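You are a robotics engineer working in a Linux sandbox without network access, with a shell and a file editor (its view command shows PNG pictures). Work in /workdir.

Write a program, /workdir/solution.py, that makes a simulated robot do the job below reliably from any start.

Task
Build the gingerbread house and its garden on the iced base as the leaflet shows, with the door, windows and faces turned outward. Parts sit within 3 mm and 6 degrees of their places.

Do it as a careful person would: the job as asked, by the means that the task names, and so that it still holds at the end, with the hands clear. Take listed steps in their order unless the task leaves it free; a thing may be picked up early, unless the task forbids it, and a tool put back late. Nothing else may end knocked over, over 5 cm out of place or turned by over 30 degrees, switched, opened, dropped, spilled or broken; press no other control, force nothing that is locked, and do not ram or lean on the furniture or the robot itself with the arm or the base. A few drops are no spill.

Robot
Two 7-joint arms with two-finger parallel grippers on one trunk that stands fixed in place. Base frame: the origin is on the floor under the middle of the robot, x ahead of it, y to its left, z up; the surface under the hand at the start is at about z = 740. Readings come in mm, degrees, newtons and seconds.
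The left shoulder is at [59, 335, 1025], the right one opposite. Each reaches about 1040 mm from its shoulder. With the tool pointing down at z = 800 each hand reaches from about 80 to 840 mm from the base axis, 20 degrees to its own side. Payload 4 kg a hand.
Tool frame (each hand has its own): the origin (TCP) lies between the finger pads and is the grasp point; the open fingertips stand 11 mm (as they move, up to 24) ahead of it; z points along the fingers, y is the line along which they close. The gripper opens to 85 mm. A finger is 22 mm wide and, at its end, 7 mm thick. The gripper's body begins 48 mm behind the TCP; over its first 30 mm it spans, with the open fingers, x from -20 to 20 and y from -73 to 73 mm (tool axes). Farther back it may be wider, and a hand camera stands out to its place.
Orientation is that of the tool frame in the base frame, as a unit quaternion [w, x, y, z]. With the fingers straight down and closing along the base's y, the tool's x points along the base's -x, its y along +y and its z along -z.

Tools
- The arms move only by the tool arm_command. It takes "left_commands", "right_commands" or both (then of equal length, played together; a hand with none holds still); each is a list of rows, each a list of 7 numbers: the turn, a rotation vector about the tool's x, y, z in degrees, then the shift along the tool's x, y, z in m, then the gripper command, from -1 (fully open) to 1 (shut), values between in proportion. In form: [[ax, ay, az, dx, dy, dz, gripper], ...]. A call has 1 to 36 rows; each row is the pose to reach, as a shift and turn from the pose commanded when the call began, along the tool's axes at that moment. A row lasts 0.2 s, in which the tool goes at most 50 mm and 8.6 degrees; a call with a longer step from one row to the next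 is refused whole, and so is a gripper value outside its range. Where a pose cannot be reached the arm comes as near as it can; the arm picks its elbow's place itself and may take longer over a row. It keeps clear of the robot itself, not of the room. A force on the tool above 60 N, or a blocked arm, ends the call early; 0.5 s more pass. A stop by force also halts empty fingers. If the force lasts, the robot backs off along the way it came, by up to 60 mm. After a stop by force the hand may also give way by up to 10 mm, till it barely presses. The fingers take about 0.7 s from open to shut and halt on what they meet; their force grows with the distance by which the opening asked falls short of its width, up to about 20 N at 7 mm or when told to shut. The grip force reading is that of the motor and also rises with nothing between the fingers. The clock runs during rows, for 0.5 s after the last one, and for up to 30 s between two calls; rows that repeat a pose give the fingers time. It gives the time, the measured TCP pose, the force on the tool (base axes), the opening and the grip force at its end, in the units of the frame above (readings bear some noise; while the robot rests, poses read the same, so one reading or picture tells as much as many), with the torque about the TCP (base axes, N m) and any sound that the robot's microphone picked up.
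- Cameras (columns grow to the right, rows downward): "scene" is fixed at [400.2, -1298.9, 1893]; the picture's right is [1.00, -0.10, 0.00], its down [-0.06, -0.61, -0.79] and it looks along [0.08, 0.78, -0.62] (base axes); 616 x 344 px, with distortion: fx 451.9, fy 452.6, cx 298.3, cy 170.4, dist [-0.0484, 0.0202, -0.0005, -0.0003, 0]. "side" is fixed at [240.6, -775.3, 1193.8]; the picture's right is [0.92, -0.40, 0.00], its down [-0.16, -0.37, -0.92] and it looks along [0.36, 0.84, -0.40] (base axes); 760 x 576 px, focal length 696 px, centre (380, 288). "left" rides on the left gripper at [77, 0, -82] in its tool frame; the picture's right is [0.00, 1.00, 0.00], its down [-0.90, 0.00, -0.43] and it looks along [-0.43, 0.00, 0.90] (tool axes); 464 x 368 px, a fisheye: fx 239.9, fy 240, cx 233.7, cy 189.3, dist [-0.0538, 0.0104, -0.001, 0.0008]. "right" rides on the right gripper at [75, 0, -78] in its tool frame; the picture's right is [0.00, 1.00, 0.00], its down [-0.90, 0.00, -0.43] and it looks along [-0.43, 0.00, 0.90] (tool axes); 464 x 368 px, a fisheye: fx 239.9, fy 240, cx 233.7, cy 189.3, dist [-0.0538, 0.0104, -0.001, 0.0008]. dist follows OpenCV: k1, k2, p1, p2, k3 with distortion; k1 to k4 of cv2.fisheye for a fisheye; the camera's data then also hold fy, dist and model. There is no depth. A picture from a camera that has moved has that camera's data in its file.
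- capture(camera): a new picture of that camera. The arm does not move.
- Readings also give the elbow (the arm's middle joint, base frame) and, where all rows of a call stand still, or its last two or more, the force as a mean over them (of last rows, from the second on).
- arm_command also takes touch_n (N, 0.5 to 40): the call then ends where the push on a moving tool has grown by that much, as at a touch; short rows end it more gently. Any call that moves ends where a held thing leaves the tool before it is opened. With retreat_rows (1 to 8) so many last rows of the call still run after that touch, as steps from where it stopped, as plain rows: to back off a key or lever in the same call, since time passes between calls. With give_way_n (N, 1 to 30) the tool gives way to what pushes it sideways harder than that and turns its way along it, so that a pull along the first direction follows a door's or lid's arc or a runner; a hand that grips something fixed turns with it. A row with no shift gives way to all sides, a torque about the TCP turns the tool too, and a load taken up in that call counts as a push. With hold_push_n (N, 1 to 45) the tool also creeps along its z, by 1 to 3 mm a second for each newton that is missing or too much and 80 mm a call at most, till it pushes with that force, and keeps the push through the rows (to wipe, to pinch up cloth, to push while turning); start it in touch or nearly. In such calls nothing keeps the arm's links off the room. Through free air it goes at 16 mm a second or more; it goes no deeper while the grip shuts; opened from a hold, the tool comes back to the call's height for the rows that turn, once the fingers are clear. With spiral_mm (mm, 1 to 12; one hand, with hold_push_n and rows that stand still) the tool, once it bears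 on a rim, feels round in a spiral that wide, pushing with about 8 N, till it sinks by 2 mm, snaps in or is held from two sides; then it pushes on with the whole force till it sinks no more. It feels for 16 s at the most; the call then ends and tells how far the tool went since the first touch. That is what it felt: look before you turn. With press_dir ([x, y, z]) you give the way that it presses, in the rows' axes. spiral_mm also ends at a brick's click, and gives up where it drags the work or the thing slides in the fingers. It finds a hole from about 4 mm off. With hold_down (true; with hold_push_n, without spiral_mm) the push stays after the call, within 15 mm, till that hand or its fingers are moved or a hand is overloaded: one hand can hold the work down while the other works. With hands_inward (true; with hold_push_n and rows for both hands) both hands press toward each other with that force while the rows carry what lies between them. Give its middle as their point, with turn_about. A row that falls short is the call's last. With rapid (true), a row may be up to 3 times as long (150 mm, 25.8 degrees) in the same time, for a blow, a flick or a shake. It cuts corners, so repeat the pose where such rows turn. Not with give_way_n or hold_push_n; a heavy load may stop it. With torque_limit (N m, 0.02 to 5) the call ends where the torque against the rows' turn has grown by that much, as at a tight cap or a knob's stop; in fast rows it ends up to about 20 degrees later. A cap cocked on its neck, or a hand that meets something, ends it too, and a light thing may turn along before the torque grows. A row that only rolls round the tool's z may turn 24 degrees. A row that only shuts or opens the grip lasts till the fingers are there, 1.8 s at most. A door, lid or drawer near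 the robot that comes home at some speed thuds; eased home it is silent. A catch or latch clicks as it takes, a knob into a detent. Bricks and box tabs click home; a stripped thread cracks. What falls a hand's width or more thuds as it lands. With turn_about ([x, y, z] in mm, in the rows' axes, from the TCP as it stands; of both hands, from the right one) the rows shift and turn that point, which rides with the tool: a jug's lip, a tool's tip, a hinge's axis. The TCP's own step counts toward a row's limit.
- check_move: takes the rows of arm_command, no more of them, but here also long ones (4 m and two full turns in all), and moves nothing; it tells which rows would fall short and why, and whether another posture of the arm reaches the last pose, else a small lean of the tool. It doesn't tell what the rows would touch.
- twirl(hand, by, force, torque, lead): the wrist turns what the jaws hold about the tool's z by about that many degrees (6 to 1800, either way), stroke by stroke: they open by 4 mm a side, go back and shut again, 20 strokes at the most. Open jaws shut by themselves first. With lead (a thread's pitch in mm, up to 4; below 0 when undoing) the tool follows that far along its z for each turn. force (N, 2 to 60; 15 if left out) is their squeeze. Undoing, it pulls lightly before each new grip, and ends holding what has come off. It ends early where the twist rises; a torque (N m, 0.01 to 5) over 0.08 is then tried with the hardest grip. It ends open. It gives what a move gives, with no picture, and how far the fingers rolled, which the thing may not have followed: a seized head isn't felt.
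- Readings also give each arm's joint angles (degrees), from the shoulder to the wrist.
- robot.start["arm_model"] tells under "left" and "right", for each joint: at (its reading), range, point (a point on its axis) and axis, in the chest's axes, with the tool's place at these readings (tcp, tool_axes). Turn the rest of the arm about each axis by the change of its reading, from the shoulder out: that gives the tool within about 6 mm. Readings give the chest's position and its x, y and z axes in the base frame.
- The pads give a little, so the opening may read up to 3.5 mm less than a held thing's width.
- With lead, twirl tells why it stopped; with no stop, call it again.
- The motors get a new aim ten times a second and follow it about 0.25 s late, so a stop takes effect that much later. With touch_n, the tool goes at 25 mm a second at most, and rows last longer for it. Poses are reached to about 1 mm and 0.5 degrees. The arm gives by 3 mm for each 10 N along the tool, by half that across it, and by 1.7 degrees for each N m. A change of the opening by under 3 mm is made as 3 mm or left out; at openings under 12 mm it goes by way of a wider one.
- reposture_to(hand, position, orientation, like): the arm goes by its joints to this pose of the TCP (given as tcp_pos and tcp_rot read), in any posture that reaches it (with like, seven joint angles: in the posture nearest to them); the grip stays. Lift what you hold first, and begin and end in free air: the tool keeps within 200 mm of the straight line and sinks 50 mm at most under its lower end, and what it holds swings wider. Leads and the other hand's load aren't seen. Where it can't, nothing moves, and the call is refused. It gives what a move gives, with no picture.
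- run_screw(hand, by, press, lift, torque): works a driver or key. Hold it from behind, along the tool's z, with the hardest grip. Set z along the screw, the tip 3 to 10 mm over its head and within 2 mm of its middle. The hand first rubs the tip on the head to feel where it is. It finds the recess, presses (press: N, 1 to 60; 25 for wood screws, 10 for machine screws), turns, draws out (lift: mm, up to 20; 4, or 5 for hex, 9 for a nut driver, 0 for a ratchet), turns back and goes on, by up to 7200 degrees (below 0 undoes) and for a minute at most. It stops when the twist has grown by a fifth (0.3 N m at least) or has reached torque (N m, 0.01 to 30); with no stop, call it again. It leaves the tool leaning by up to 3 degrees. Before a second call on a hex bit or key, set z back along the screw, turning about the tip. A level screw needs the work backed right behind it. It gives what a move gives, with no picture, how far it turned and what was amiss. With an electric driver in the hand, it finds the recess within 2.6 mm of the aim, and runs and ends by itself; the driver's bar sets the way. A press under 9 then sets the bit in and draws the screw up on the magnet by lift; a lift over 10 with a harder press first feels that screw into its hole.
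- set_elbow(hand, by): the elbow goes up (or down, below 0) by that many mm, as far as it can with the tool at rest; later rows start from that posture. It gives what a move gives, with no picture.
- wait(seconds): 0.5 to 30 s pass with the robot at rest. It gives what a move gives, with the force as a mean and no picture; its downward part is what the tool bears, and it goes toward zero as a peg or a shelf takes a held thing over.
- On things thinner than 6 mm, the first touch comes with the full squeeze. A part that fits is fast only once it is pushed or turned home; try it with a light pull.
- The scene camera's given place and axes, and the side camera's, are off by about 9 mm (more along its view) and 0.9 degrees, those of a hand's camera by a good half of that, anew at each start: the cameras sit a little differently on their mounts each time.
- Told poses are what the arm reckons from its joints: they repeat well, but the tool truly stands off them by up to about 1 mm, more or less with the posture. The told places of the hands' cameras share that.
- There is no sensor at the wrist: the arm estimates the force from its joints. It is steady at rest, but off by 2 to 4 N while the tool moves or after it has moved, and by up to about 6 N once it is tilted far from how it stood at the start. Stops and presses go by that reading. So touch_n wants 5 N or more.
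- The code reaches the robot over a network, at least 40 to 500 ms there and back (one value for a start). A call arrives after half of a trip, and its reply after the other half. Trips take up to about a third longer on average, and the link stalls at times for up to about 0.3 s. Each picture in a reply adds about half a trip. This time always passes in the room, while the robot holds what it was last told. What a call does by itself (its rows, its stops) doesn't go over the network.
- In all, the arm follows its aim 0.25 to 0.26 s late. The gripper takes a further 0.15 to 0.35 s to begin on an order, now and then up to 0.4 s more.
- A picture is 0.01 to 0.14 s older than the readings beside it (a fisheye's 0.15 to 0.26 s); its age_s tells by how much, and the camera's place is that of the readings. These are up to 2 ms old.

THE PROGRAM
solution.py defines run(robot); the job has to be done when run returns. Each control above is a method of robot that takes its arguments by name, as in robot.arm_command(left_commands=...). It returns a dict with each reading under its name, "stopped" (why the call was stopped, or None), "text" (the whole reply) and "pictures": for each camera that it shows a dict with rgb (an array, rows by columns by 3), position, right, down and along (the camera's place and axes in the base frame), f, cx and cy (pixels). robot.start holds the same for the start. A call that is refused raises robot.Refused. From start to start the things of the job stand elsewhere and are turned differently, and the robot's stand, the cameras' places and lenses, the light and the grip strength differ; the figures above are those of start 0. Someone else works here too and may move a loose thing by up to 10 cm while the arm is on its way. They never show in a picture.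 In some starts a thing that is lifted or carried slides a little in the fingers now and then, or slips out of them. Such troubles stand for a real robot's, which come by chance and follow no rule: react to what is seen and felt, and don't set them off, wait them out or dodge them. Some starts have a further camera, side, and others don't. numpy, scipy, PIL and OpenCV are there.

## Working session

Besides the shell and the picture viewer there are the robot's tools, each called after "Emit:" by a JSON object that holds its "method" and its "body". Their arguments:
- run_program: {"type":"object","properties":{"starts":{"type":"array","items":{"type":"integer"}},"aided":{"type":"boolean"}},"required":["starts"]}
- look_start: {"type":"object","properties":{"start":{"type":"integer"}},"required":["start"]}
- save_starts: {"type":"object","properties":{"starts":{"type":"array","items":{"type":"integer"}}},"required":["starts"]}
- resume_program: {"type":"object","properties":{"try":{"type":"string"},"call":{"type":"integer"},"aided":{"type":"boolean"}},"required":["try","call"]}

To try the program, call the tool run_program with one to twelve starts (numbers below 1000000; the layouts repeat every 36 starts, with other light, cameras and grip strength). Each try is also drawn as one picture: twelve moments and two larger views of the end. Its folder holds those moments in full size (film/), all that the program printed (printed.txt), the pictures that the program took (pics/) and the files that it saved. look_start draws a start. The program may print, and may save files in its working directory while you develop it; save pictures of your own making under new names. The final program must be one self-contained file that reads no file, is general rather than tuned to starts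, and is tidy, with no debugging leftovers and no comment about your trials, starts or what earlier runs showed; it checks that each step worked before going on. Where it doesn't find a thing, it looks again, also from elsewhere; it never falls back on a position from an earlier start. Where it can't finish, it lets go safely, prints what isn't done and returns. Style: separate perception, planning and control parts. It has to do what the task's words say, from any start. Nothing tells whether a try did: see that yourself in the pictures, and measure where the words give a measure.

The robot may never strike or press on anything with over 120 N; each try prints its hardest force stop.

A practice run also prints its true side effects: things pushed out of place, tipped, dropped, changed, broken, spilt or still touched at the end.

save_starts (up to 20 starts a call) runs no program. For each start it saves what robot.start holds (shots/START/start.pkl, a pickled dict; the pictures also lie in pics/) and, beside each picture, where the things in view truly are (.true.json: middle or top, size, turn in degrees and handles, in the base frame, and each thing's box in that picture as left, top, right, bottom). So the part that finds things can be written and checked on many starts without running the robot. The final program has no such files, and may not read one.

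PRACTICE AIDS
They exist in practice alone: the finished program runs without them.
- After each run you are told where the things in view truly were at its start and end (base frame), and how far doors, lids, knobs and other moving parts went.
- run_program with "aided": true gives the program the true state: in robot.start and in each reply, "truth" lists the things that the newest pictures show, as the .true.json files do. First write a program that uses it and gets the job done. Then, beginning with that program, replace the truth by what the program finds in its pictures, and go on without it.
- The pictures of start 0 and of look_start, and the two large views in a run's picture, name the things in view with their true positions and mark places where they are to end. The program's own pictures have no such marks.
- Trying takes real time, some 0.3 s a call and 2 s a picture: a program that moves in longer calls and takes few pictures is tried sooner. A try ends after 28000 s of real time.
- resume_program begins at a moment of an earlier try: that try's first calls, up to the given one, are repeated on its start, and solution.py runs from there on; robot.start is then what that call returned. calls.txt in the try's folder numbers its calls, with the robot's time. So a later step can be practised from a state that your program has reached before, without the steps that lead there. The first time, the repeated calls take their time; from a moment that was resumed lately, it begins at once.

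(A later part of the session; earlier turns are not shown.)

Emit:
{"method": "run_program", "body": {"starts": [144,145,146,147,148,149,150,151,152,153,154,155]}}

```text
start 144: the program ran to its end; ended at 1179 s after 467 calls; force stops 0; side effects: none; picture: runs/080_start144/film.png
truly, at the start (base frame, mm): iced gingerbread base middle [510.0, 38.0, 755.0], turned 178.0 degrees; gingerbread wall middle [612.0, 354.0, 783.0], turned -87.0 degrees; gingerbread wall middle [660.0, 356.0, 783.0], turned -87.0 degrees; gingerbread door gable middle [708.0, 359.0, 813.0], turned -87.0 degrees; gingerbread window gable middle [756.0, 361.0, 813.0], turned -87.0 degrees; gingerbread fence middle [620.0, -184.0, 770.0], turned -93.0 degrees; gingerbread fence middle [614.0, -288.0, 770.0], turned -93.0 degrees; gingerbread man middle [686.0, -170.0, 787.0], turned -93.0 degrees; snowman cookie middle [682.0, -244.0, 781.0], turned -93.0 degrees; forked tree cookie middle [750.0, -191.0, 790.0], turned -93.0 degrees; pointed tree cookie middle [744.0, -295.0, 794.0], turned -93.0 degrees; gingerbread roof middle [371.0, 241.0, 753.0], turned 89.0 degrees; candy cane middle [658.0, -323.0, 784.0], turned -93.0 degrees; gingerbread roof middle [403.0, -272.0, 753.0], turned -164.0 degrees; candy cane middle [698.0, -325.0, 784.0], turned -93.0 degrees; garden cookie rack middle [682.0, -239.0, 749.0], turned -93.0 degrees
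truly, at the end (base frame, mm): iced gingerbread base middle [433.0, 1.0, 748.0], turned 179.0 degrees; gingerbread wall middle [413.0, -34.0, 793.0], turned -91.0 degrees; gingerbread wall middle [514.0, -34.0, 793.0], turned 89.0 degrees; gingerbread door gable middle [464.0, 16.0, 811.0], turned 180.0 degrees; gingerbread window gable middle [463.0, -84.0, 811.0], turned 0.0 degrees; gingerbread fence middle [542.0, 92.0, 768.0], turned 179.0 degrees; gingerbread fence middle [325.0, 95.0, 768.0], turned 180.0 degrees; gingerbread man middle [394.0, 74.0, 785.0], turned 180.0 degrees; snowman cookie middle [329.0, 37.0, 779.0], turned 180.0 degrees; forked tree cookie middle [328.0, -48.0, 788.0], turned 179.0 degrees; pointed tree cookie middle [329.0, -48.0, 804.0], turned -91.0 degrees; gingerbread roof middle [512.0, -34.0, 854.0], turned 0.0 degrees; candy cane middle [435.0, 80.0, 782.0], turned -171.0 degrees; gingerbread roof middle [414.0, -34.0, 854.0], turned 180.0 degrees; candy cane middle [503.0, 77.0, 782.0], turned -15.0 degrees; peppermint stick middle [463.0, -35.0, 884.0], turned 180.0 degrees

start 145: the program ran to its end; ended at 808 s after 366 calls; force stops 0; side effects: none; picture: runs/080_start145/film.png
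truly, at the start (base frame, mm): iced gingerbread base middle [532.0, -42.0, 748.0], turned 15.0 degrees; gingerbread wall middle [625.0, 242.0, 783.0], turned -90.0 degrees; gingerbread wall middle [673.0, 242.0, 783.0], turned -90.0 degrees; gingerbread door gable middle [721.0, 242.0, 813.0], turned -90.0 degrees; gingerbread window gable middle [769.0, 242.0, 813.0], turned -90.0 degrees; gingerbread fence middle [601.0, -281.0, 770.0], turned -83.0 degrees; gingerbread fence middle [614.0, -384.0, 770.0], turned -83.0 degrees; gingerbread man middle [664.0, -255.0, 787.0], turned -83.0 degrees; snowman cookie middle [673.0, -330.0, 781.0], turned -83.0 degrees; forked tree cookie middle [730.0, -265.0, 790.0], turned -83.0 degrees; pointed tree cookie middle [743.0, -368.0, 794.0], turned -83.0 degrees; gingerbread roof middle [424.0, 220.0, 753.0], turned -11.0 degrees; candy cane middle [663.0, -411.0, 784.0], turned -83.0 degrees; gingerbread roof middle [386.0, -393.0, 753.0], turned 86.0 degrees; candy cane middle [702.0, -406.0, 784.0], turned -83.0 degrees; peppermint stick middle [826.0, 267.0, 745.0], turned 23.0 degrees
truly, at the end (base frame, mm): iced gingerbread base middle [532.0, -42.0, 748.0], turned 15.0 degrees; gingerbread wall middle [445.0, -29.0, 793.0], turned -75.0 degrees; gingerbread wall middle [541.0, -2.0, 793.0], turned 105.0 degrees; gingerbread door gable middle [507.0, -64.0, 811.0], turned 15.0 degrees; gingerbread window gable middle [481.0, 32.0, 811.0], turned -165.0 degrees; gingerbread fence middle [660.0, -103.0, 768.0], turned 15.0 degrees; gingerbread fence middle [452.0, -159.0, 768.0], turned 15.0 degrees; gingerbread man middle [589.0, -101.0, 785.0], turned 15.0 degrees; snowman cookie middle [642.0, -49.0, 779.0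], turned 15.0 degrees; forked tree cookie middle [620.0, 34.0, 788.0], turned 15.0 degrees; pointed tree cookie middle [620.0, 35.0, 804.0], turned -75.0 degrees; gingerbread roof middle [541.0, -3.0, 854.0], turned 15.0 degrees; candy cane middle [485.0, -138.0, 782.0], turned -164.0 degrees; gingerbread roof middle [446.0, -28.0, 854.0], turned -165.0 degrees; candy cane middle [551.0, -119.0, 782.0], turned 15.0 degrees; peppermint stick middle [494.0, -17.0, 884.0], turned 15.0 degrees

start 146: the program ran to its end; ended at 866 s after 348 calls; force stops 0; side effects: none; picture: runs/080_start146/film.png
truly, at the start (base frame, mm): iced gingerbread base middle [534.0, 52.0, 748.0], turned 10.0 degrees; gingerbread wall middle [617.0, 439.0, 783.0], turned -95.0 degrees; gingerbread wall middle [665.0, 435.0, 783.0], turned -95.0 degrees; gingerbread door gable middle [712.0, 431.0, 813.0], turned -95.0 degrees; gingerbread window gable middle [760.0, 427.0, 813.0], turned -95.0 degrees; gingerbread fence middle [623.0, -152.0, 770.0], turned -92.0 degrees; gingerbread fence middle [620.0, -256.0, 770.0], turned -92.0 degrees; gingerbread man middle [689.0, -137.0, 787.0], turned -92.0 degrees; snowman cookie middle [686.0, -211.0, 781.0], turned -92.0 degrees; forked tree cookie middle [753.0, -157.0, 790.0], turned -92.0 degrees; pointed tree cookie middle [750.0, -260.0, 794.0], turned -92.0 degrees; gingerbread roof middle [402.0, 323.0, 753.0], turned -174.0 degrees; candy cane middle [664.0, -290.0, 784.0], turned -92.0 degrees; gingerbread roof middle [424.0, -207.0, 753.0], turned -61.0 degrees; candy cane middle [704.0, -291.0, 784.0], turned -92.0 degrees; peppermint stick middle [615.0, 66.0, 761.0], turned -3.0 degrees
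truly, at the end (base frame, mm): iced gingerbread base middle [534.0, 51.0, 748.0], turned 10.0 degrees; gingerbread wall middle [450.0, 72.0, 793.0], turned -80.0 degrees; gingerbread wall middle [547.0, 89.0, 793.0], turned 100.0 degrees; gingerbread door gable middle [507.0, 32.0, 811.0], turned 10.0 degrees; gingerbread window gable middle [490.0, 130.0, 811.0], turned -170.0 degrees; gingerbread fence middle [656.0, -20.0, 768.0], turned 10.0 degrees; gingerbread fence middle [444.0, -58.0, 768.0], turned 10.0 degrees; gingerbread man middle [586.0, -13.0, 785.0], turned 10.0 degrees; snowman cookie middle [643.0, 35.0, 779.0], turned 10.0 degrees; forked tree cookie middle [629.0, 119.0, 788.0], turned 10.0 degrees; pointed tree cookie middle [629.0, 120.0, 804.0], turned -80.0 degrees; gingerbread roof middle [450.0, 71.0, 854.0], turned -170.0 degrees; candy cane middle [546.0, -28.0, 782.0], turned 10.0 degrees; gingerbread roof middle [547.0, 90.0, 854.0], turned 10.0 degrees; candy cane middle [478.0, -40.0, 782.0], turned -170.0 degrees; peppermint stick middle [498.0, 82.0, 884.0], turned 10.0 degrees
Setback: the second roof was not in its place.
Setback: the first roof slipped out of the hand.

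start 147: the program ran to its end; ended at 838 s after 341 calls; force stops 0; side effects: none; picture: runs/080_start147/film.png
truly, at the start (base frame, mm): iced gingerbread base middle [498.0, 71.0, 748.0], turned 169.0 degrees; gingerbread wall middle [609.0, 374.0, 783.0], turned -88.0 degrees; gingerbread wall middle [657.0, 376.0, 783.0], turned -88.0 degrees; gingerbread door gable middle [705.0, 377.0, 813.0], turned -88.0 degrees; gingerbread window gable middle [753.0, 379.0, 813.0], turned -88.0 degrees; gingerbread fence middle [618.0, -227.0, 770.0], turned -86.0 degrees; gingerbread fence middle [626.0, -331.0, 770.0], turned -86.0 degrees; gingerbread man middle [681.0, -204.0, 787.0], turned -86.0 degrees; snowman cookie middle [687.0, -279.0, 781.0], turned -86.0 degrees; forked tree cookie middle [747.0, -217.0, 790.0], turned -86.0 degrees; pointed tree cookie middle [756.0, -321.0, 794.0], turned -86.0 degrees; gingerbread roof middle [421.0, 347.0, 753.0], turned 5.0 degrees; candy cane middle [673.0, -360.0, 784.0], turned -86.0 degrees; gingerbread roof middle [371.0, -225.0, 753.0], turned 10.0 degrees; candy cane middle [713.0, -356.0, 784.0], turned -86.0 degrees; peppermint stick middle [751.0, 87.0, 745.0], turned -163.0 degrees
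truly, at the end (base frame, mm): iced gingerbread base middle [498.0, 71.0, 748.0], turned 169.0 degrees; gingerbread wall middle [472.0, 40.0, 793.0], turned -101.0 degrees; gingerbread wall middle [570.0, 21.0, 793.0], turned 79.0 degrees; gingerbread door gable middle [530.0, 80.0, 811.0], turned 169.0 degrees; gingerbread window gable middle [511.0, -19.0, 811.0], turned -11.0 degrees; gingerbread fence middle [621.0, 140.0, 768.0], turned 169.0 degrees; gingerbread fence middle [410.0, 182.0, 768.0], turned 169.0 degrees; gingerbread man middle [472.0, 149.0, 785.0], turned 169.0 degrees; snowman cookie middle [402.0, 125.0, 779.0], turned 168.0 degrees; forked tree cookie middle [386.0, 41.0, 788.0], turned 169.0 degrees; pointed tree cookie middle [386.0, 41.0, 804.0], turned -101.0 degrees; gingerbread roof middle [569.0, 21.0, 854.0], turned -11.0 degrees; candy cane middle [515.0, 149.0, 782.0], turned 168.0 degrees; gingerbread roof middle [473.0, 40.0, 854.0], turned 169.0 degrees; candy cane middle [583.0, 136.0, 782.0], turned -10.0 degrees; peppermint stick middle [521.0, 32.0, 884.0], turned 169.0 degrees
Setback: the peppermint stick has moved.

start 148: the program ran to its end; ended at 669 s after 236 calls; force stops 0; side effects: none; picture: runs/080_start148/film.png
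truly, at the start (base frame, mm): iced gingerbread base middle [507.0, 30.0, 754.0], turned -178.0 degrees; gingerbread wall middle [657.0, 327.0, 783.0], turned -86.0 degrees; gingerbread wall middle [705.0, 330.0, 783.0], turned -86.0 degrees; gingerbread door gable middle [753.0, 334.0, 813.0], turned -86.0 degrees; gingerbread window gable middle [801.0, 337.0, 813.0], turned -86.0 degrees; gingerbread fence middle [640.0, -193.0, 770.0], turned -75.0 degrees; gingerbread fence middle [667.0, -293.0, 770.0], turned -75.0 degrees; gingerbread man middle [698.0, -159.0, 787.0], turned -75.0 degrees; snowman cookie middle [717.0, -231.0, 781.0], turned -75.0 degrees; forked tree cookie middle [766.0, -160.0, 790.0], turned -75.0 degrees; pointed tree cookie middle [792.0, -260.0, 794.0], turned -75.0 degrees; gingerbread roof middle [498.0, 423.0, 753.0], turned -111.0 degrees; candy cane middle [718.0, -313.0, 784.0], turned -75.0 degrees; gingerbread roof middle [485.0, -286.0, 753.0], turned 145.0 degrees; candy cane middle [757.0, -303.0, 784.0], turned -75.0 degrees; peppermint stick middle [481.0, 162.0, 745.0], turned 153.0 degrees
truly, at the end (base frame, mm): iced gingerbread base middle [541.0, 6.0, 748.0], turned -177.0 degrees; gingerbread wall middle [523.0, -30.0, 793.0], turned -87.0 degrees; gingerbread wall middle [623.0, -25.0, 793.0], turned 93.0 degrees; gingerbread door gable middle [570.0, 22.0, 811.0], turned -177.0 degrees; gingerbread window gable middle [576.0, -78.0, 811.0], turned 3.0 degrees; gingerbread fence middle [640.0, -193.0, 770.0], turned -75.0 degrees; gingerbread fence middle [667.0, -293.0, 770.0], turned -75.0 degrees; gingerbread man middle [698.0, -159.0, 787.0], turned -75.0 degrees; snowman cookie middle [717.0, -231.0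, 781.0], turned -75.0 degrees; forked tree cookie middle [766.0, -160.0, 790.0], turned -75.0 degrees; pointed tree cookie middle [792.0, -260.0, 794.0], turned -75.0 degrees; gingerbread roof middle [693.0, 44.0, 768.0], turned 38.0 degrees; candy cane middle [718.0, -313.0, 784.0], turned -75.0 degrees; gingerbread roof middle [524.0, -30.0, 854.0], turned -177.0 degrees; candy cane middle [757.0, -303.0, 784.0], turned -75.0 degrees; peppermint stick middle [491.0, 239.0, 745.0], turned 90.0 degrees
Setback: the second roof slipped out of the hand.
Setback: the left roof is out of reach.
Setback: the left roof is out of reach.
Setback: the left roof is out of reach.
Setback: the left roof is out of reach.
Setback: the left roof is out of reach.
Stopped: the left roof is out of reach. Not done: left roof, gingerbread man, snowman, forked tree, peppermint stick, right fence, left fence, pointed tree, right cane, left cane.

start 149: the program ran to its end; ended at 771 s after 345 calls; force stops 0; side effects: none; picture: runs/080_start149/film.png
truly, at the start (base frame, mm): iced gingerbread base middle [569.0, -1.0, 748.0], turned 4.0 degrees; gingerbread wall middle [637.0, 394.0, 783.0], turned -97.0 degrees; gingerbread wall middle [685.0, 388.0, 783.0], turned -97.0 degrees; gingerbread door gable middle [732.0, 382.0, 813.0], turned -97.0 degrees; gingerbread window gable middle [780.0, 376.0, 813.0], turned -97.0 degrees; gingerbread fence middle [670.0, -235.0, 770.0], turned -95.0 degrees; gingerbread fence middle [661.0, -339.0, 770.0], turned -95.0 degrees; gingerbread man middle [737.0, -223.0, 787.0], turned -95.0 degrees; snowman cookie middle [730.0, -297.0, 781.0], turned -95.0 degrees; forked tree cookie middle [800.0, -246.0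, 790.0], turned -95.0 degrees; pointed tree cookie middle [791.0, -350.0, 794.0], turned -95.0 degrees; gingerbread roof middle [483.0, 346.0, 753.0], turned 95.0 degrees; candy cane middle [703.0, -375.0, 784.0], turned -95.0 degrees; gingerbread roof middle [479.0, -266.0, 753.0], turned 50.0 degrees; candy cane middle [743.0, -378.0, 784.0], turned -95.0 degrees; peppermint stick middle [586.0, 150.0, 745.0], turned 108.0 degrees
truly, at the end (base frame, mm): iced gingerbread base middle [569.0, -1.0, 748.0], turned 4.0 degrees; gingerbread wall middle [486.0, 28.0, 793.0], turned -86.0 degrees; gingerbread wall middle [586.0, 36.0, 793.0], turned 94.0 degrees; gingerbread door gable middle [540.0, -18.0, 811.0], turned 4.0 degrees; gingerbread window gable middle [532.0, 82.0, 811.0], turned -175.0 degrees; gingerbread fence middle [684.0, -84.0, 768.0], turned 4.0 degrees; gingerbread fence middle [469.0, -101.0, 768.0], turned 4.0 degrees; gingerbread man middle [614.0, -70.0, 785.0], turned 4.0 degrees; snowman cookie middle [676.0, -28.0, 779.0], turned 4.0 degrees; forked tree cookie middle [670.0, 57.0, 788.0], turned 4.0 degrees; pointed tree cookie middle [671.0, 56.0, 804.0], turned -85.0 degrees; gingerbread roof middle [585.0, 35.0, 854.0], turned 4.0 degrees; candy cane middle [573.0, -80.0, 782.0], turned 5.0 degrees; gingerbread roof middle [487.0, 28.0, 854.0], turned -176.0 degrees; candy cane middle [505.0, -86.0, 782.0], turned -176.0 degrees; peppermint stick middle [536.0, 33.0, 884.0], turned 4.0 degrees
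Setback: the first roof was not in its place.
Setback: the second roof slipped out of the hand.

start 150: the program ran to its end; ended at 910 s after 350 calls; force stops 0; side effects: none; picture: runs/080_start150/film.png
truly, at the start (base frame, mm): iced gingerbread base middle [646.0, 99.0, 748.0], turned -91.0 degrees; gingerbread wall middle [656.0, 405.0, 783.0], turned -85.0 degrees; gingerbread wall middle [704.0, 409.0, 783.0], turned -85.0 degrees; gingerbread door gable middle [752.0, 413.0, 813.0], turned -85.0 degrees; gingerbread window gable middle [800.0, 418.0, 813.0], turned -85.0 degrees; gingerbread fence middle [670.0, -192.0, 770.0], turned -91.0 degrees; gingerbread fence middle [668.0, -296.0, 770.0], turned -91.0 degrees; gingerbread man middle [735.0, -176.0, 787.0], turned -91.0 degrees; snowman cookie middle [734.0, -251.0, 781.0], turned -91.0 degrees; forked tree cookie middle [800.0, -195.0, 790.0], turned -91.0 degrees; pointed tree cookie middle [798.0, -299.0, 794.0], turned -91.0 degrees; gingerbread roof middle [433.0, 338.0, 753.0], turned 79.0 degrees; candy cane middle [712.0, -330.0, 784.0], turned -91.0 degrees; gingerbread roof middle [531.0, -201.0, 753.0], turned -155.0 degrees; candy cane middle [752.0, -330.0, 784.0], turned -91.0 degrees; peppermint stick middle [597.0, 185.0, 761.0], turned 141.0 degrees
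truly, at the end (base frame, mm): iced gingerbread base middle [646.0, 99.0, 748.0], turned -91.0 degrees; gingerbread wall middle [680.0, 79.0, 793.0], turned -2.0 degrees; gingerbread wall middle [683.0, 178.0, 793.0], turned 179.0 degrees; gingerbread door gable middle [631.0, 130.0, 811.0], turned -92.0 degrees; gingerbread window gable middle [731.0, 127.0, 811.0], turned 88.0 degrees; gingerbread fence middle [556.0, 209.0, 768.0], turned -91.0 degrees; gingerbread fence middle [551.0, -7.0, 768.0], turned -91.0 degrees; gingerbread man middle [573.0, 60.0, 785.0], turned -91.0 degrees; snowman cookie middle [608.0, -5.0, 779.0], turned -91.0 degrees; forked tree cookie middle [693.0, -7.0, 788.0], turned -92.0 degrees; pointed tree cookie middle [694.0, -7.0, 804.0], turned -1.0 degrees; gingerbread roof middle [679.0, 79.0, 854.0], turned -91.0 degrees; candy cane middle [567.0, 171.0, 782.0], turned 89.0 degrees; gingerbread roof middle [683.0, 177.0, 854.0], turned 89.0 degrees; candy cane middle [565.0, 102.0, 782.0], turned -92.0 degrees; peppermint stick middle [683.0, 128.0, 884.0], turned -91.0 degrees

start 151: the program ran to its end; ended at 851 s after 335 calls; force stops 0; side effects: none; picture: runs/080_start151/film.png
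truly, at the start (base frame, mm): iced gingerbread base middle [456.0, -13.0, 748.0], turned 27.0 degrees; gingerbread wall middle [616.0, 305.0, 783.0], turned -92.0 degrees; gingerbread wall middle [664.0, 304.0, 783.0], turned -92.0 degrees; gingerbread door gable middle [712.0, 302.0, 813.0], turned -92.0 degrees; gingerbread window gable middle [760.0, 301.0, 813.0], turned -92.0 degrees; gingerbread fence middle [664.0, -289.0, 770.0], turned -97.0 degrees; gingerbread fence middle [652.0, -393.0, 770.0], turned -97.0 degrees; gingerbread man middle [730.0, -279.0, 787.0], turned -97.0 degrees; snowman cookie middle [722.0, -354.0, 781.0], turned -97.0 degrees; forked tree cookie middle [793.0, -304.0, 790.0], turned -97.0 degrees; pointed tree cookie middle [781.0, -408.0, 794.0], turned -97.0 degrees; gingerbread roof middle [349.0, 263.0, 753.0], turned 97.0 degrees; candy cane middle [693.0, -430.0, 784.0], turned -97.0 degrees; gingerbread roof middle [384.0, -318.0, 753.0], turned 6.0 degrees; candy cane middle [732.0, -435.0, 784.0], turned -97.0 degrees; peppermint stick middle [442.0, -16.0, 761.0], turned 40.0 degrees
truly, at the end (base frame, mm): iced gingerbread base middle [456.0, -13.0, 748.0], turned 27.0 degrees; gingerbread wall middle [368.0, -18.0, 793.0], turned -63.0 degrees; gingerbread wall middle [458.0, 27.0, 793.0], turned 117.0 degrees; gingerbread door gable middle [436.0, -40.0, 811.0], turned 27.0 degrees; gingerbread window gable middle [390.0, 49.0, 811.0], turned -153.0 degrees; gingerbread fence middle [593.0, -47.0, 768.0], turned 27.0 degrees; gingerbread fence middle [401.0, -145.0, 768.0], turned 27.0 degrees; gingerbread man middle [524.0, -60.0, 785.0], turned 27.0 degrees; snowman cookie middle [565.0, 3.0, 779.0],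 turned 27.0 degrees; forked tree cookie middle [527.0, 78.0, 788.0], turned 27.0 degrees; pointed tree cookie middle [526.0, 79.0, 804.0], turned -63.0 degrees; gingerbread roof middle [369.0, -18.0, 854.0], turned -153.0 degrees; candy cane middle [491.0, -86.0, 782.0], turned 27.0 degrees; gingerbread roof middle [457.0, 26.0, 854.0], turned 27.0 degrees; candy cane middle [429.0, -117.0, 782.0], turned -153.0 degrees; peppermint stick middle [413.0, 4.0, 884.0], turned 27.0 degrees
Setback: the first roof slipped out of the hand.

start 152: the program ran to its end; ended at 1098 s after 405 calls; force stops 0; side effects: none; picture: runs/080_start152/film.png
truly, at the start (base frame, mm): iced gingerbread base middle [562.0, 20.0, 748.0], turned -3.0 degrees; gingerbread wall middle [625.0, 342.0, 783.0], turned -90.0 degrees; gingerbread wall middle [673.0, 342.0, 783.0], turned -90.0 degrees; gingerbread door gable middle [721.0, 342.0, 813.0], turned -90.0 degrees; gingerbread window gable middle [769.0, 342.0, 813.0], turned -90.0 degrees; gingerbread fence middle [616.0, -221.0, 770.0], turned -85.0 degrees; gingerbread fence middle [626.0, -325.0, 770.0], turned -85.0 degrees; gingerbread man middle [680.0, -198.0, 787.0], turned -85.0 degrees; snowman cookie middle [686.0, -272.0, 781.0], turned -85.0 degrees; forked tree cookie middle [746.0, -210.0, 790.0], turned -85.0 degrees; pointed tree cookie middle [755.0, -313.0, 794.0], turned -85.0 degrees; gingerbread roof middle [490.0, 406.0, 753.0], turned 16.0 degrees; candy cane middle [673.0, -353.0, 784.0], turned -85.0 degrees; gingerbread roof middle [423.0, -347.0, 753.0], turned 33.0 degrees; candy cane middle [713.0, -350.0, 784.0], turned -85.0 degrees; peppermint stick middle [486.0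, 177.0, 754.0], turned -152.0 degrees
truly, at the end (base frame, mm): iced gingerbread base middle [562.0, 20.0, 748.0], turned -3.0 degrees; gingerbread wall middle [484.0, 59.0, 793.0], turned -93.0 degrees; gingerbread wall middle [584.0, 54.0, 793.0], turned 87.0 degrees; gingerbread door gable middle [531.0, 6.0, 811.0], turned -3.0 degrees; gingerbread window gable middle [537.0, 106.0, 811.0], turned 176.0 degrees; gingerbread fence middle [664.0, -79.0, 768.0], turned -3.0 degrees; gingerbread fence middle [450.0, -66.0, 768.0], turned -4.0 degrees; gingerbread man middle [598.0, -54.0, 785.0], turned -3.0 degrees; snowman cookie middle [665.0, -21.0, 779.0], turned -3.0 degrees; forked tree cookie middle [670.0, 64.0, 788.0], turned -3.0 degrees; pointed tree cookie middle [670.0, 64.0, 804.0], turned 87.0 degrees; gingerbread roof middle [583.0, 54.0, 854.0], turned -3.0 degrees; candy cane middle [556.0, -60.0, 782.0], turned -4.0 degrees; gingerbread roof middle [485.0, 60.0, 854.0], turned 177.0 degrees; candy cane middle [487.0, -56.0, 782.0], turned 177.0 degrees; peppermint stick middle [534.0, 57.0, 884.0], turned -3.0 degrees
Setback: the peppermint stick slipped out of the hand.
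Setback: the peppermint stick was not in its place.
Setback: the first roof slipped out of the hand.
Setback: the first roof slipped out of the hand.
Setback: the second roof slipped out of the hand.

start 153: the program ran to its end; ended at 900 s after 394 calls; force stops 0; side effects: none; picture: runs/080_start153/film.png
truly, at the start (base frame, mm): iced gingerbread base middle [489.0, 54.0, 748.0], turned 161.0 degrees; gingerbread wall middle [619.0, 375.0, 783.0], turned -87.0 degrees; gingerbread wall middle [667.0, 377.0, 783.0], turned -87.0 degrees; gingerbread door gable middle [715.0, 380.0, 813.0], turned -87.0 degrees; gingerbread window gable middle [763.0, 382.0, 813.0], turned -87.0 degrees; gingerbread fence middle [639.0, -258.0, 770.0], turned -77.0 degrees; gingerbread fence middle [662.0, -359.0, 770.0], turned -77.0 degrees; gingerbread man middle [698.0, -226.0, 787.0], turned -77.0 degrees; snowman cookie middle [715.0, -299.0, 781.0], turned -77.0 degrees; forked tree cookie middle [766.0, -229.0, 790.0], turned -77.0 degrees; pointed tree cookie middle [789.0, -330.0, 794.0], turned -77.0 degrees; gingerbread roof middle [453.0, 357.0, 753.0], turned 12.0 degrees; candy cane middle [713.0, -381.0, 784.0], turned -77.0 degrees; gingerbread roof middle [410.0, -210.0, 753.0], turned 112.0 degrees; candy cane middle [752.0, -372.0, 784.0], turned -77.0 degrees; peppermint stick middle [603.0, 45.0, 761.0], turned -175.0 degrees
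truly, at the end (base frame, mm): iced gingerbread base middle [484.0, 49.0, 748.0], turned 161.0 degrees; gingerbread wall middle [455.0, 22.0, 793.0], turned -109.0 degrees; gingerbread wall middle [548.0, -11.0, 793.0], turned 71.0 degrees; gingerbread door gable middle [518.0, 53.0, 811.0], turned 161.0 degrees; gingerbread window gable middle [485.0, -42.0, 811.0], turned -19.0 degrees; gingerbread fence middle [412.0, 171.0, 768.0], turned 161.0 degrees; gingerbread fence middle [616.0, 100.0, 768.0], turned 161.0 degrees; gingerbread man middle [470.0, 130.0, 785.0], turned 161.0 degrees; snowman cookie middle [397.0, 116.0, 779.0], turned 161.0 degrees; forked tree cookie middle [369.0, 35.0, 788.0], turned 161.0 degrees; pointed tree cookie middle [369.0, 35.0, 804.0], turned -109.0 degrees; gingerbread roof middle [548.0, -10.0, 854.0], turned -19.0 degrees; candy cane middle [512.0, 124.0, 782.0], turned 160.0 degrees; gingerbread roof middle [455.0, 22.0, 854.0], turned 161.0 degrees; candy cane middle [577.0, 101.0, 782.0], turned -19.0 degrees; peppermint stick middle [502.0, 6.0, 884.0], turned 161.0 degrees

start 154: the program ran to its end; ended at 882 s after 362 calls; force stops 0; side effects: none; picture: runs/080_start154/film.png
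truly, at the start (base frame, mm): iced gingerbread base middle [525.0, 106.0, 748.0], turned -6.0 degrees; gingerbread wall middle [605.0, 400.0, 783.0], turned -82.0 degrees; gingerbread wall middle [653.0, 407.0, 783.0], turned -82.0 degrees; gingerbread door gable middle [700.0, 414.0, 813.0], turned -82.0 degrees; gingerbread window gable middle [748.0, 421.0, 813.0], turned -82.0 degrees; gingerbread fence middle [616.0, -128.0, 770.0], turned -107.0 degrees; gingerbread fence middle [587.0, -227.0, 770.0], turned -107.0 degrees; gingerbread man middle [684.0, -129.0, 787.0], turned -107.0 degrees; snowman cookie middle [662.0, -201.0, 781.0], turned -107.0 degrees; forked tree cookie middle [741.0, -165.0, 790.0], turned -107.0 degrees; pointed tree cookie middle [711.0, -264.0, 794.0], turned -107.0 degrees; gingerbread roof middle [403.0, 416.0, 753.0], turned 125.0 degrees; candy cane middle [621.0, -271.0, 784.0], turned -107.0 degrees; gingerbread roof middle [425.0, -222.0, 753.0], turned 155.0 degrees; candy cane middle [659.0, -283.0, 784.0], turned -107.0 degrees; peppermint stick middle [634.0, 257.0, 745.0], turned -64.0 degrees
truly, at the end (base frame, mm): iced gingerbread base middle [525.0, 106.0, 748.0], turned -6.0 degrees; gingerbread wall middle [450.0, 149.0, 793.0], turned -96.0 degrees; gingerbread wall middle [549.0, 139.0, 793.0], turned 84.0 degrees; gingerbread door gable middle [494.0, 94.0, 811.0], turned -6.0 degrees; gingerbread window gable middle [504.0, 194.0, 811.0], turned 174.0 degrees; gingerbread fence middle [623.0, 3.0, 768.0], turned -6.0 degrees; gingerbread fence middle [409.0, 25.0, 768.0], turned -6.0 degrees; gingerbread man middle [558.0, 30.0, 785.0], turned -6.0 degrees; snowman cookie middle [626.0, 61.0,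 779.0], turned -6.0 degrees; forked tree cookie middle [634.0, 145.0, 788.0], turned -6.0 degrees; pointed tree cookie middle [634.0, 144.0, 804.0], turned -96.0 degrees; gingerbread roof middle [548.0, 138.0, 854.0], turned -6.0 degrees; candy cane middle [447.0, 33.0, 782.0], turned 174.0 degrees; gingerbread roof middle [450.0, 149.0, 854.0], turned 174.0 degrees; candy cane middle [516.0, 26.0, 782.0], turned -6.0 degrees; peppermint stick middle [499.0, 144.0, 884.0], turned 174.0 degrees
Setback: the first roof slipped out of the hand.
Setback: the first roof slipped out of the hand.

start 155: the program ran to its end; ended at 977 s after 383 calls; force stops 0; side effects: none; picture: runs/080_start155/film.png
truly, at the start (base frame, mm): iced gingerbread base middle [625.0, -12.0, 748.0], turned -87.0 degrees; gingerbread wall middle [701.0, 334.0, 783.0], turned -88.0 degrees; gingerbread wall middle [749.0, 335.0, 783.0], turned -88.0 degrees; gingerbread door gable middle [797.0, 337.0, 813.0], turned -88.0 degrees; gingerbread window gable middle [845.0, 338.0, 813.0], turned -88.0 degrees; gingerbread fence middle [661.0, -260.0, 770.0], turned -109.0 degrees; gingerbread fence middle [627.0, -358.0, 770.0], turned -109.0 degrees; gingerbread man middle [728.0, -264.0, 787.0], turned -109.0 degrees; snowman cookie middle [704.0, -335.0, 781.0], turned -109.0 degrees; forked tree cookie middle [784.0, -302.0, 790.0], turned -109.0 degrees; pointed tree cookie middle [750.0, -400.0, 794.0], turned -109.0 degrees; gingerbread roof middle [467.0, 309.0, 753.0], turned -41.0 degrees; candy cane middle [659.0, -404.0, 784.0], turned -109.0 degrees; gingerbread roof middle [449.0, -334.0, 753.0], turned -170.0 degrees; candy cane middle [697.0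, -416.0, 784.0], turned -109.0 degrees; peppermint stick middle [567.0, 110.0, 761.0], turned -104.0 degrees
truly, at the end (base frame, mm): iced gingerbread base middle [625.0, -12.0, 748.0], turned -87.0 degrees; gingerbread wall middle [661.0, -30.0, 793.0], turned 3.0 degrees; gingerbread wall middle [656.0, 70.0, 793.0], turned -177.0 degrees; gingerbread door gable middle [608.0, 17.0, 811.0], turned -87.0 degrees; gingerbread window gable middle [708.0, 22.0, 811.0], turned 93.0 degrees; gingerbread fence middle [538.0, -125.0, 768.0], turned -87.0 degrees; gingerbread fence middle [528.0, 91.0, 768.0], turned -87.0 degrees; gingerbread man middle [555.0, -56.0, 785.0], turned -87.0 degrees; snowman cookie middle [595.0, -119.0, 779.0], turned -87.0 degrees; forked tree cookie middle [680.0, -115.0, 788.0], turned -87.0 degrees; pointed tree cookie middle [681.0, -115.0, 804.0], turned -177.0 degrees; gingerbread roof middle [661.0, -30.0, 854.0], turned -87.0 degrees; candy cane middle [545.0, -15.0, 782.0], turned -87.0 degrees; gingerbread roof middle [656.0, 69.0, 854.0], turned 93.0 degrees; candy cane middle [541.0, 54.0, 782.0], turned 99.0 degrees; peppermint stick middle [660.0, 20.0, 884.0], turned -87.0 degrees
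Setback: the left cane does not sit in its place.
```

```bash
cd /workdir; for s in 146 148 149 151 152 154; do echo == $s; grep -n -B3 -A1 "left the tool" runs/080_start$s/log.txt | cut -c1-330; done 2>&1 | head -120
```

```text
== 146
193-  move 135 left [ 424.5  -204.56  774.15] err [-0.23 -0.1   0.82 -0.06  0.   -0.14] F [0.1, 0.4, -0.2] w 35.2 0.0 j [ 40  57 -22  74  14  41  29] tw 31 t 326.2 
194-  grip 136 left 17.8 19.5 5.0
195-  move 137 left [ 424.42 -204.64  788.6 ] err [-0.2   0.12 -0.06 -0.04  0.   -0.1 ] F [-1.4, 0.7, -4.0] w 19.5 4.7 j [ 40  56 -23  73  14  43  29] tw 31 t 352.9 
196:   !! call 138 arm_command stopped in row 6 (left hand): the held thing left the tool; the commanded pose is now the measured one []
197-      text: time_s: 354.5 | left_tcp_pos: [520.8, -114.5, 804.9] | left_tcp_rot: [0.072, 0.816, -0.565, 0.101] | left_ft_force: [0.2, 0.2, -0.6] | left_ft_torque: [-0.04, 0.08, 0.13] | left_gripper_width: 17.9 | left_finger_force: 0.0 | left_joint angles: [31.3, 51.7, -17.5, 76.6, 10.3, 41.0, 21.5] | left_elbow: [343.9, 164.
== 148
323-  move 224 left [501.27 430.08 773.61] err [-0.25 -0.08  0.19 -0.33 -0.02 -0.09] F [1.9, 2.7, -1.6] w 34.9 0.1 j [-30  60  -2  75 -24  78 -28] tw -39 t 580.3 
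324-  grip 225 left 17.8 20.1 6.6
325-  move 226 left [501.03 429.74 788.92] err [-0.12  0.27 -0.15  0.1  -0.06  0.35] F [1.1, 3.5, -3.9] w 20.1 6.6 j [-30  59  -2  75 -23  79 -29] tw -39 t 613.3 
326:   !! call 228 arm_command stopped in row 19 (left hand): the held thing left the tool; the commanded pose is now the measured one []
327-      text: time_s: 623.1 | left_tcp_pos: [645.6, 17.9, 898.0] | left_tcp_rot: [0.042, -0.029, 0.999, 0.002] | left_ft_force: [2.4, 0.9, -1.1] | left_ft_torque: [-0.18, 0.25, -0.24] | left_gripper_width: 16.8 | left_finger_force: 0.0 | left_joint angles: [14.1, 59.8, -46.2, 48.9, 42.8, 80.2, 128.8] | left_elbow: [412.0, 249.
== 149
215-  move 147 right [484.04 337.67 773.62] err [-0.11  0.14  0.    0.11 -0.03 -0.06] F [-0.3, 0.3, 1.1] w 35.5 0.1 j [ 26  81 -63  57  47  36  30] tw -72 t 333.3 
216-  grip 148 right 17.8 19.9 8.5
217-  move 149 right [483.93 337.7  788.64] err [-0.48 -0.32 -0.51  0.07 -0.02 -0.04] F [0.5, 1.4, -0.7] w 19.9 8.7 j [ 26  80 -63  57  46  37  29] tw -70 t 355.7 
218:   !! call 150 arm_command stopped in row 21 (right hand): the held thing left the tool; the commanded pose is now the measured one []
219-      text: time_s: 360.3 | left_tcp_pos: [440.5, 621.3, 1069.1] | left_tcp_rot: [-0.001, 0.975, 0.221, -0.004] | left_ft_force: [-0.2, -0.7, 0.4] | left_ft_torque: [0.0, 0.02, -0.02] | left_gripper_width: 84.6 | left_finger_force: 0.1 | left_joint angles: [-39.7, 23.7, -3.6, 72.2, 1.8, 84.5, 10.5] | left_elbow: [185.9, 442.
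== 151
175-  move 119 left [ 385.92 -315.65  774.16] err [-0.07 -0.56  0.28 -0.08  0.01 -0.28] F [-0.1, -2.4, 0.6] w 34.9 0.1 j [ 50  66 -30  54  28  53   9] tw 16 t 293.8 
176-  grip 120 left 17.8 19.9 6.1
177-  move 121 left [ 386.57 -315.72  789.48] err [-0.09  0.39  0.07  0.34  0.1  -0.15] F [0.4, -2.3, -1.1] w 19.9 5.5 j [ 50  65 -30  54  28  54   9] tw 15 t 316.1 
178:   !! call 122 arm_command stopped in row 8 (left hand): the held thing left the tool; the commanded pose is now the measured one []
179-      text: time_s: 318.4 | left_tcp_pos: [535.7, -191.6, 805.9] | left_tcp_rot: [0.077, 0.783, -0.609, 0.098] | left_ft_force: [-0.5, -2.1, 0.6] | left_ft_torque: [0.41, -0.17, -0.11] | left_gripper_width: 18.1 | left_finger_force: 0.0 | left_joint angles: [31.6, 62.5, -32.6, 57.3, 26.7, 53.9, 17.0] | left_elbow: [380.1, 14
== 152
51-  move 31 left [483.64 181.38 774.94] err [-0.5  -0.19 -0.02  0.07  0.22 -0.04] F [-0.8, 0.9, -0.1] w 24.0 0.1 j [ 22  39   8 112 -22  26  62] tw 16 t 96.4 
52-  grip 32 left 7.2 9.6 6.9
53-  move 33 left [483.01 182.91 790.09] err [ 0.63 -0.08 -0.62  0.16 -0.3   0.08] F [-1.1, 1.9, -1.3] w 9.6 7.8 j [ 23  37  10 111 -21  29  61] tw 17 t 110.4 
54:   !! call 34 arm_command stopped in row 14 (left hand): the held thing left the tool; the commanded pose is now the measured one []
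55-      text: time_s: 114.0 | left_tcp_pos: [314.3, -86.2, 788.4] | left_tcp_rot: [-0.001, 0.998, -0.065, 0.003] | left_ft_force: [0.2, 1.9, -0.8] | left_ft_torque: [-0.18, 0.04, -0.01] | left_gripper_width: 6.5 | left_finger_force: 0.0 | left_joint angles: [80.4, 45.9, 35.0, 98.2, -34.0, 46.7, -22.4] | left_elbow: [116.8, 30.1
--
217-  move 152 right [ 425.06 -348.33  814.15] err [-0.57 -0.22 -0.31 -0.01  0.07 -0.1 ] F [0.5, -0.8, -0.6] w 35.5 0.1 j [-19  35 -10 111  -6  44 -42] tw 57 t 424.9 
218-  move 153 right [ 425.06 -348.33  774.15] err [ 0.3   0.17 -0.   -0.02  0.08 -0.1 ] F [1.6, 0.9, -0.6] w 35.5 0.1 j [-18  40 -10 112  -6  38 -41] tw 58 t 428.4 
219-  grip 154 right 17.8 19.6 4.8
220:   !! call 155 arm_command stopped in row 4 (right hand): the held thing left the tool; the commanded pose is now the measured one []
221-      text: time_s: 448.1 | left_tcp_pos: [441.8, 618.7, 1067.5] | left_tcp_rot: [-0.002, -0.575, 0.818, -0.001] | left_ft_force: [-1.4, 0.2, 0.5] | left_ft_torque: [-0.14, -0.31, -0.08] | left_gripper_width: 85.2 | left_finger_force: 0.0 | left_joint angles: [-66.2, 31.6, -52.3, 71.6, 24.4, 88.0, 127.3] | left_elbow: [140.0
--
235-  move 165 right [ 425.02 -347.54  773.18] err [-0.37 -0.38 -0.1  -0.11 -0.27  0.37] F [1.2, 1.2, 0.7] w 35.2 0.0 j [-21  40 -14 113  -3  38 -45] tw 58 t 473.1 
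236-  grip 166 right 17.8 19.9 4.0
237-  move 167 right [ 425.09 -347.06  788.37] err [-0.31  0.12 -0.24 -0.01 -0.09  0.25] F [1.5, 0.9, -3.8] w 19.9 4.1 j [-21  38 -14 112  -3  40 -45] tw 58 t 491.6 
238:   !! call 168 arm_command stopped in row 8 (right hand): the held thing left the tool; the commanded pose is now the measured one []
239-      text: time_s: 494.0 | left_tcp_pos: [441.7, 618.6, 1067.5] | left_tcp_rot: [-0.002, -0.575, 0.818, -0.001] | left_ft_force: [0.6, 0.8, -0.4] | left_ft_torque: [-0.15, 0.03, 0.04] | left_gripper_width: 85.2 | left_finger_force: 0.1 | left_joint angles: [-66.2, 31.6, -52.2, 71.6, 24.4, 88.0, 127.3] | left_elbow: [140.0, 
--
283-  look v199 right t 592.0
284-    fit base 1 [-0.55 -0.82 -0.   -0.    0.   -0.08] 81/81
285-    measured True second roof 
286:   !! call 200 arm_command stopped in row 3 (right hand): the held thing left the tool; the commanded pose is now the measured one []
287-      text: time_s: 594.2 | left_tcp_pos: [441.7, 618.7, 1067.5] | left_tcp_rot: [-0.002, -0.575, 0.818, -0.001] | left_ft_force: [-0.3, 0.6, 0.5] | left_ft_torque: [-0.14, -0.23, -0.08] | left_gripper_width: 85.2 | left_finger_force: 0.0 | left_joint angles: [-66.1, 31.6, -52.2, 71.6, 24.3, 88.0, 127.3] | left_elbow: [140.0
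== 154
182-  move 128 right [ 429.26 -222.52  774.15] err [ 0.75  0.49 -0.25  0.08 -0.13  0.16] F [0.3, -0.1, 1.2] w 35.2 0.0 j [  4  44 -15 103  10  48 -19] tw 27 t 321.3 
183-  grip 129 right 17.8 19.5 10.3
184-  move 130 right [ 430.09 -222.87  789.31] err [-0.02 -0.12  0.02 -0.   -0.11 -0.35] F [0.1, 0.5, -2.6] w 19.5 10.1 j [  4  42 -16 103  10  51 -20] tw 26 t 337.1 
185:   !! call 131 arm_command stopped in row 8 (right hand): the held thing left the tool; the commanded pose is now the measured one []
186-      text: time_s: 339.1 | left_tcp_pos: [439.6, 621.5, 1069.2] | left_tcp_rot: [-0.001, 0.975, 0.223, 0.0] | left_ft_force: [-0.6, -0.8, -0.1] | left_ft_torque: [0.14, 0.04, 0.25] | left_gripper_width: 84.8 | left_finger_force: 0.0 | left_joint angles: [-41.5, 23.5, -6.3, 72.6, 2.6, 84.1, 9.7] | left_elbow: [181.9, 445.0, 
--
200-  move 141 right [ 385.49 -106.5   774.15] err [-0.3   0.02  0.43  0.02 -0.01 -0.2 ] F [0.7, 0.3, 2.9] w 35.2 0.1 j [ 13  44 -20 106   5  41 -52] tw 57 t 359.8 
201-  grip 142 right 17.8 20.0 9.8
202-  move 143 right [ 385.11 -106.4   788.9 ] err [ 0.    0.05 -0.4   0.02 -0.01 -0.14] F [-0.2, -0.3, -2.0] w 20.0 10.0 j [ 13  42 -20 106   4  44 -52] tw 57 t 378.6 
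203:   !! call 144 arm_command stopped in row 5 (right hand): the held thing left the tool; the commanded pose is now the measured one []
204-      text: time_s: 380.0 | left_tcp_pos: [439.5, 621.5, 1069.4] | left_tcp_rot: [-0.001, 0.975, 0.223, 0.0] | left_ft_force: [0.4, -1.6, 0.3] | left_ft_torque: [0.21, 0.16, 0.12] | left_gripper_width: 84.8 | left_finger_force: 0.1 | left_joint angles: [-41.5, 23.5, -6.3, 72.6, 2.6, 84.1, 9.7] | left_elbow: [182.0, 445.1, 14
```

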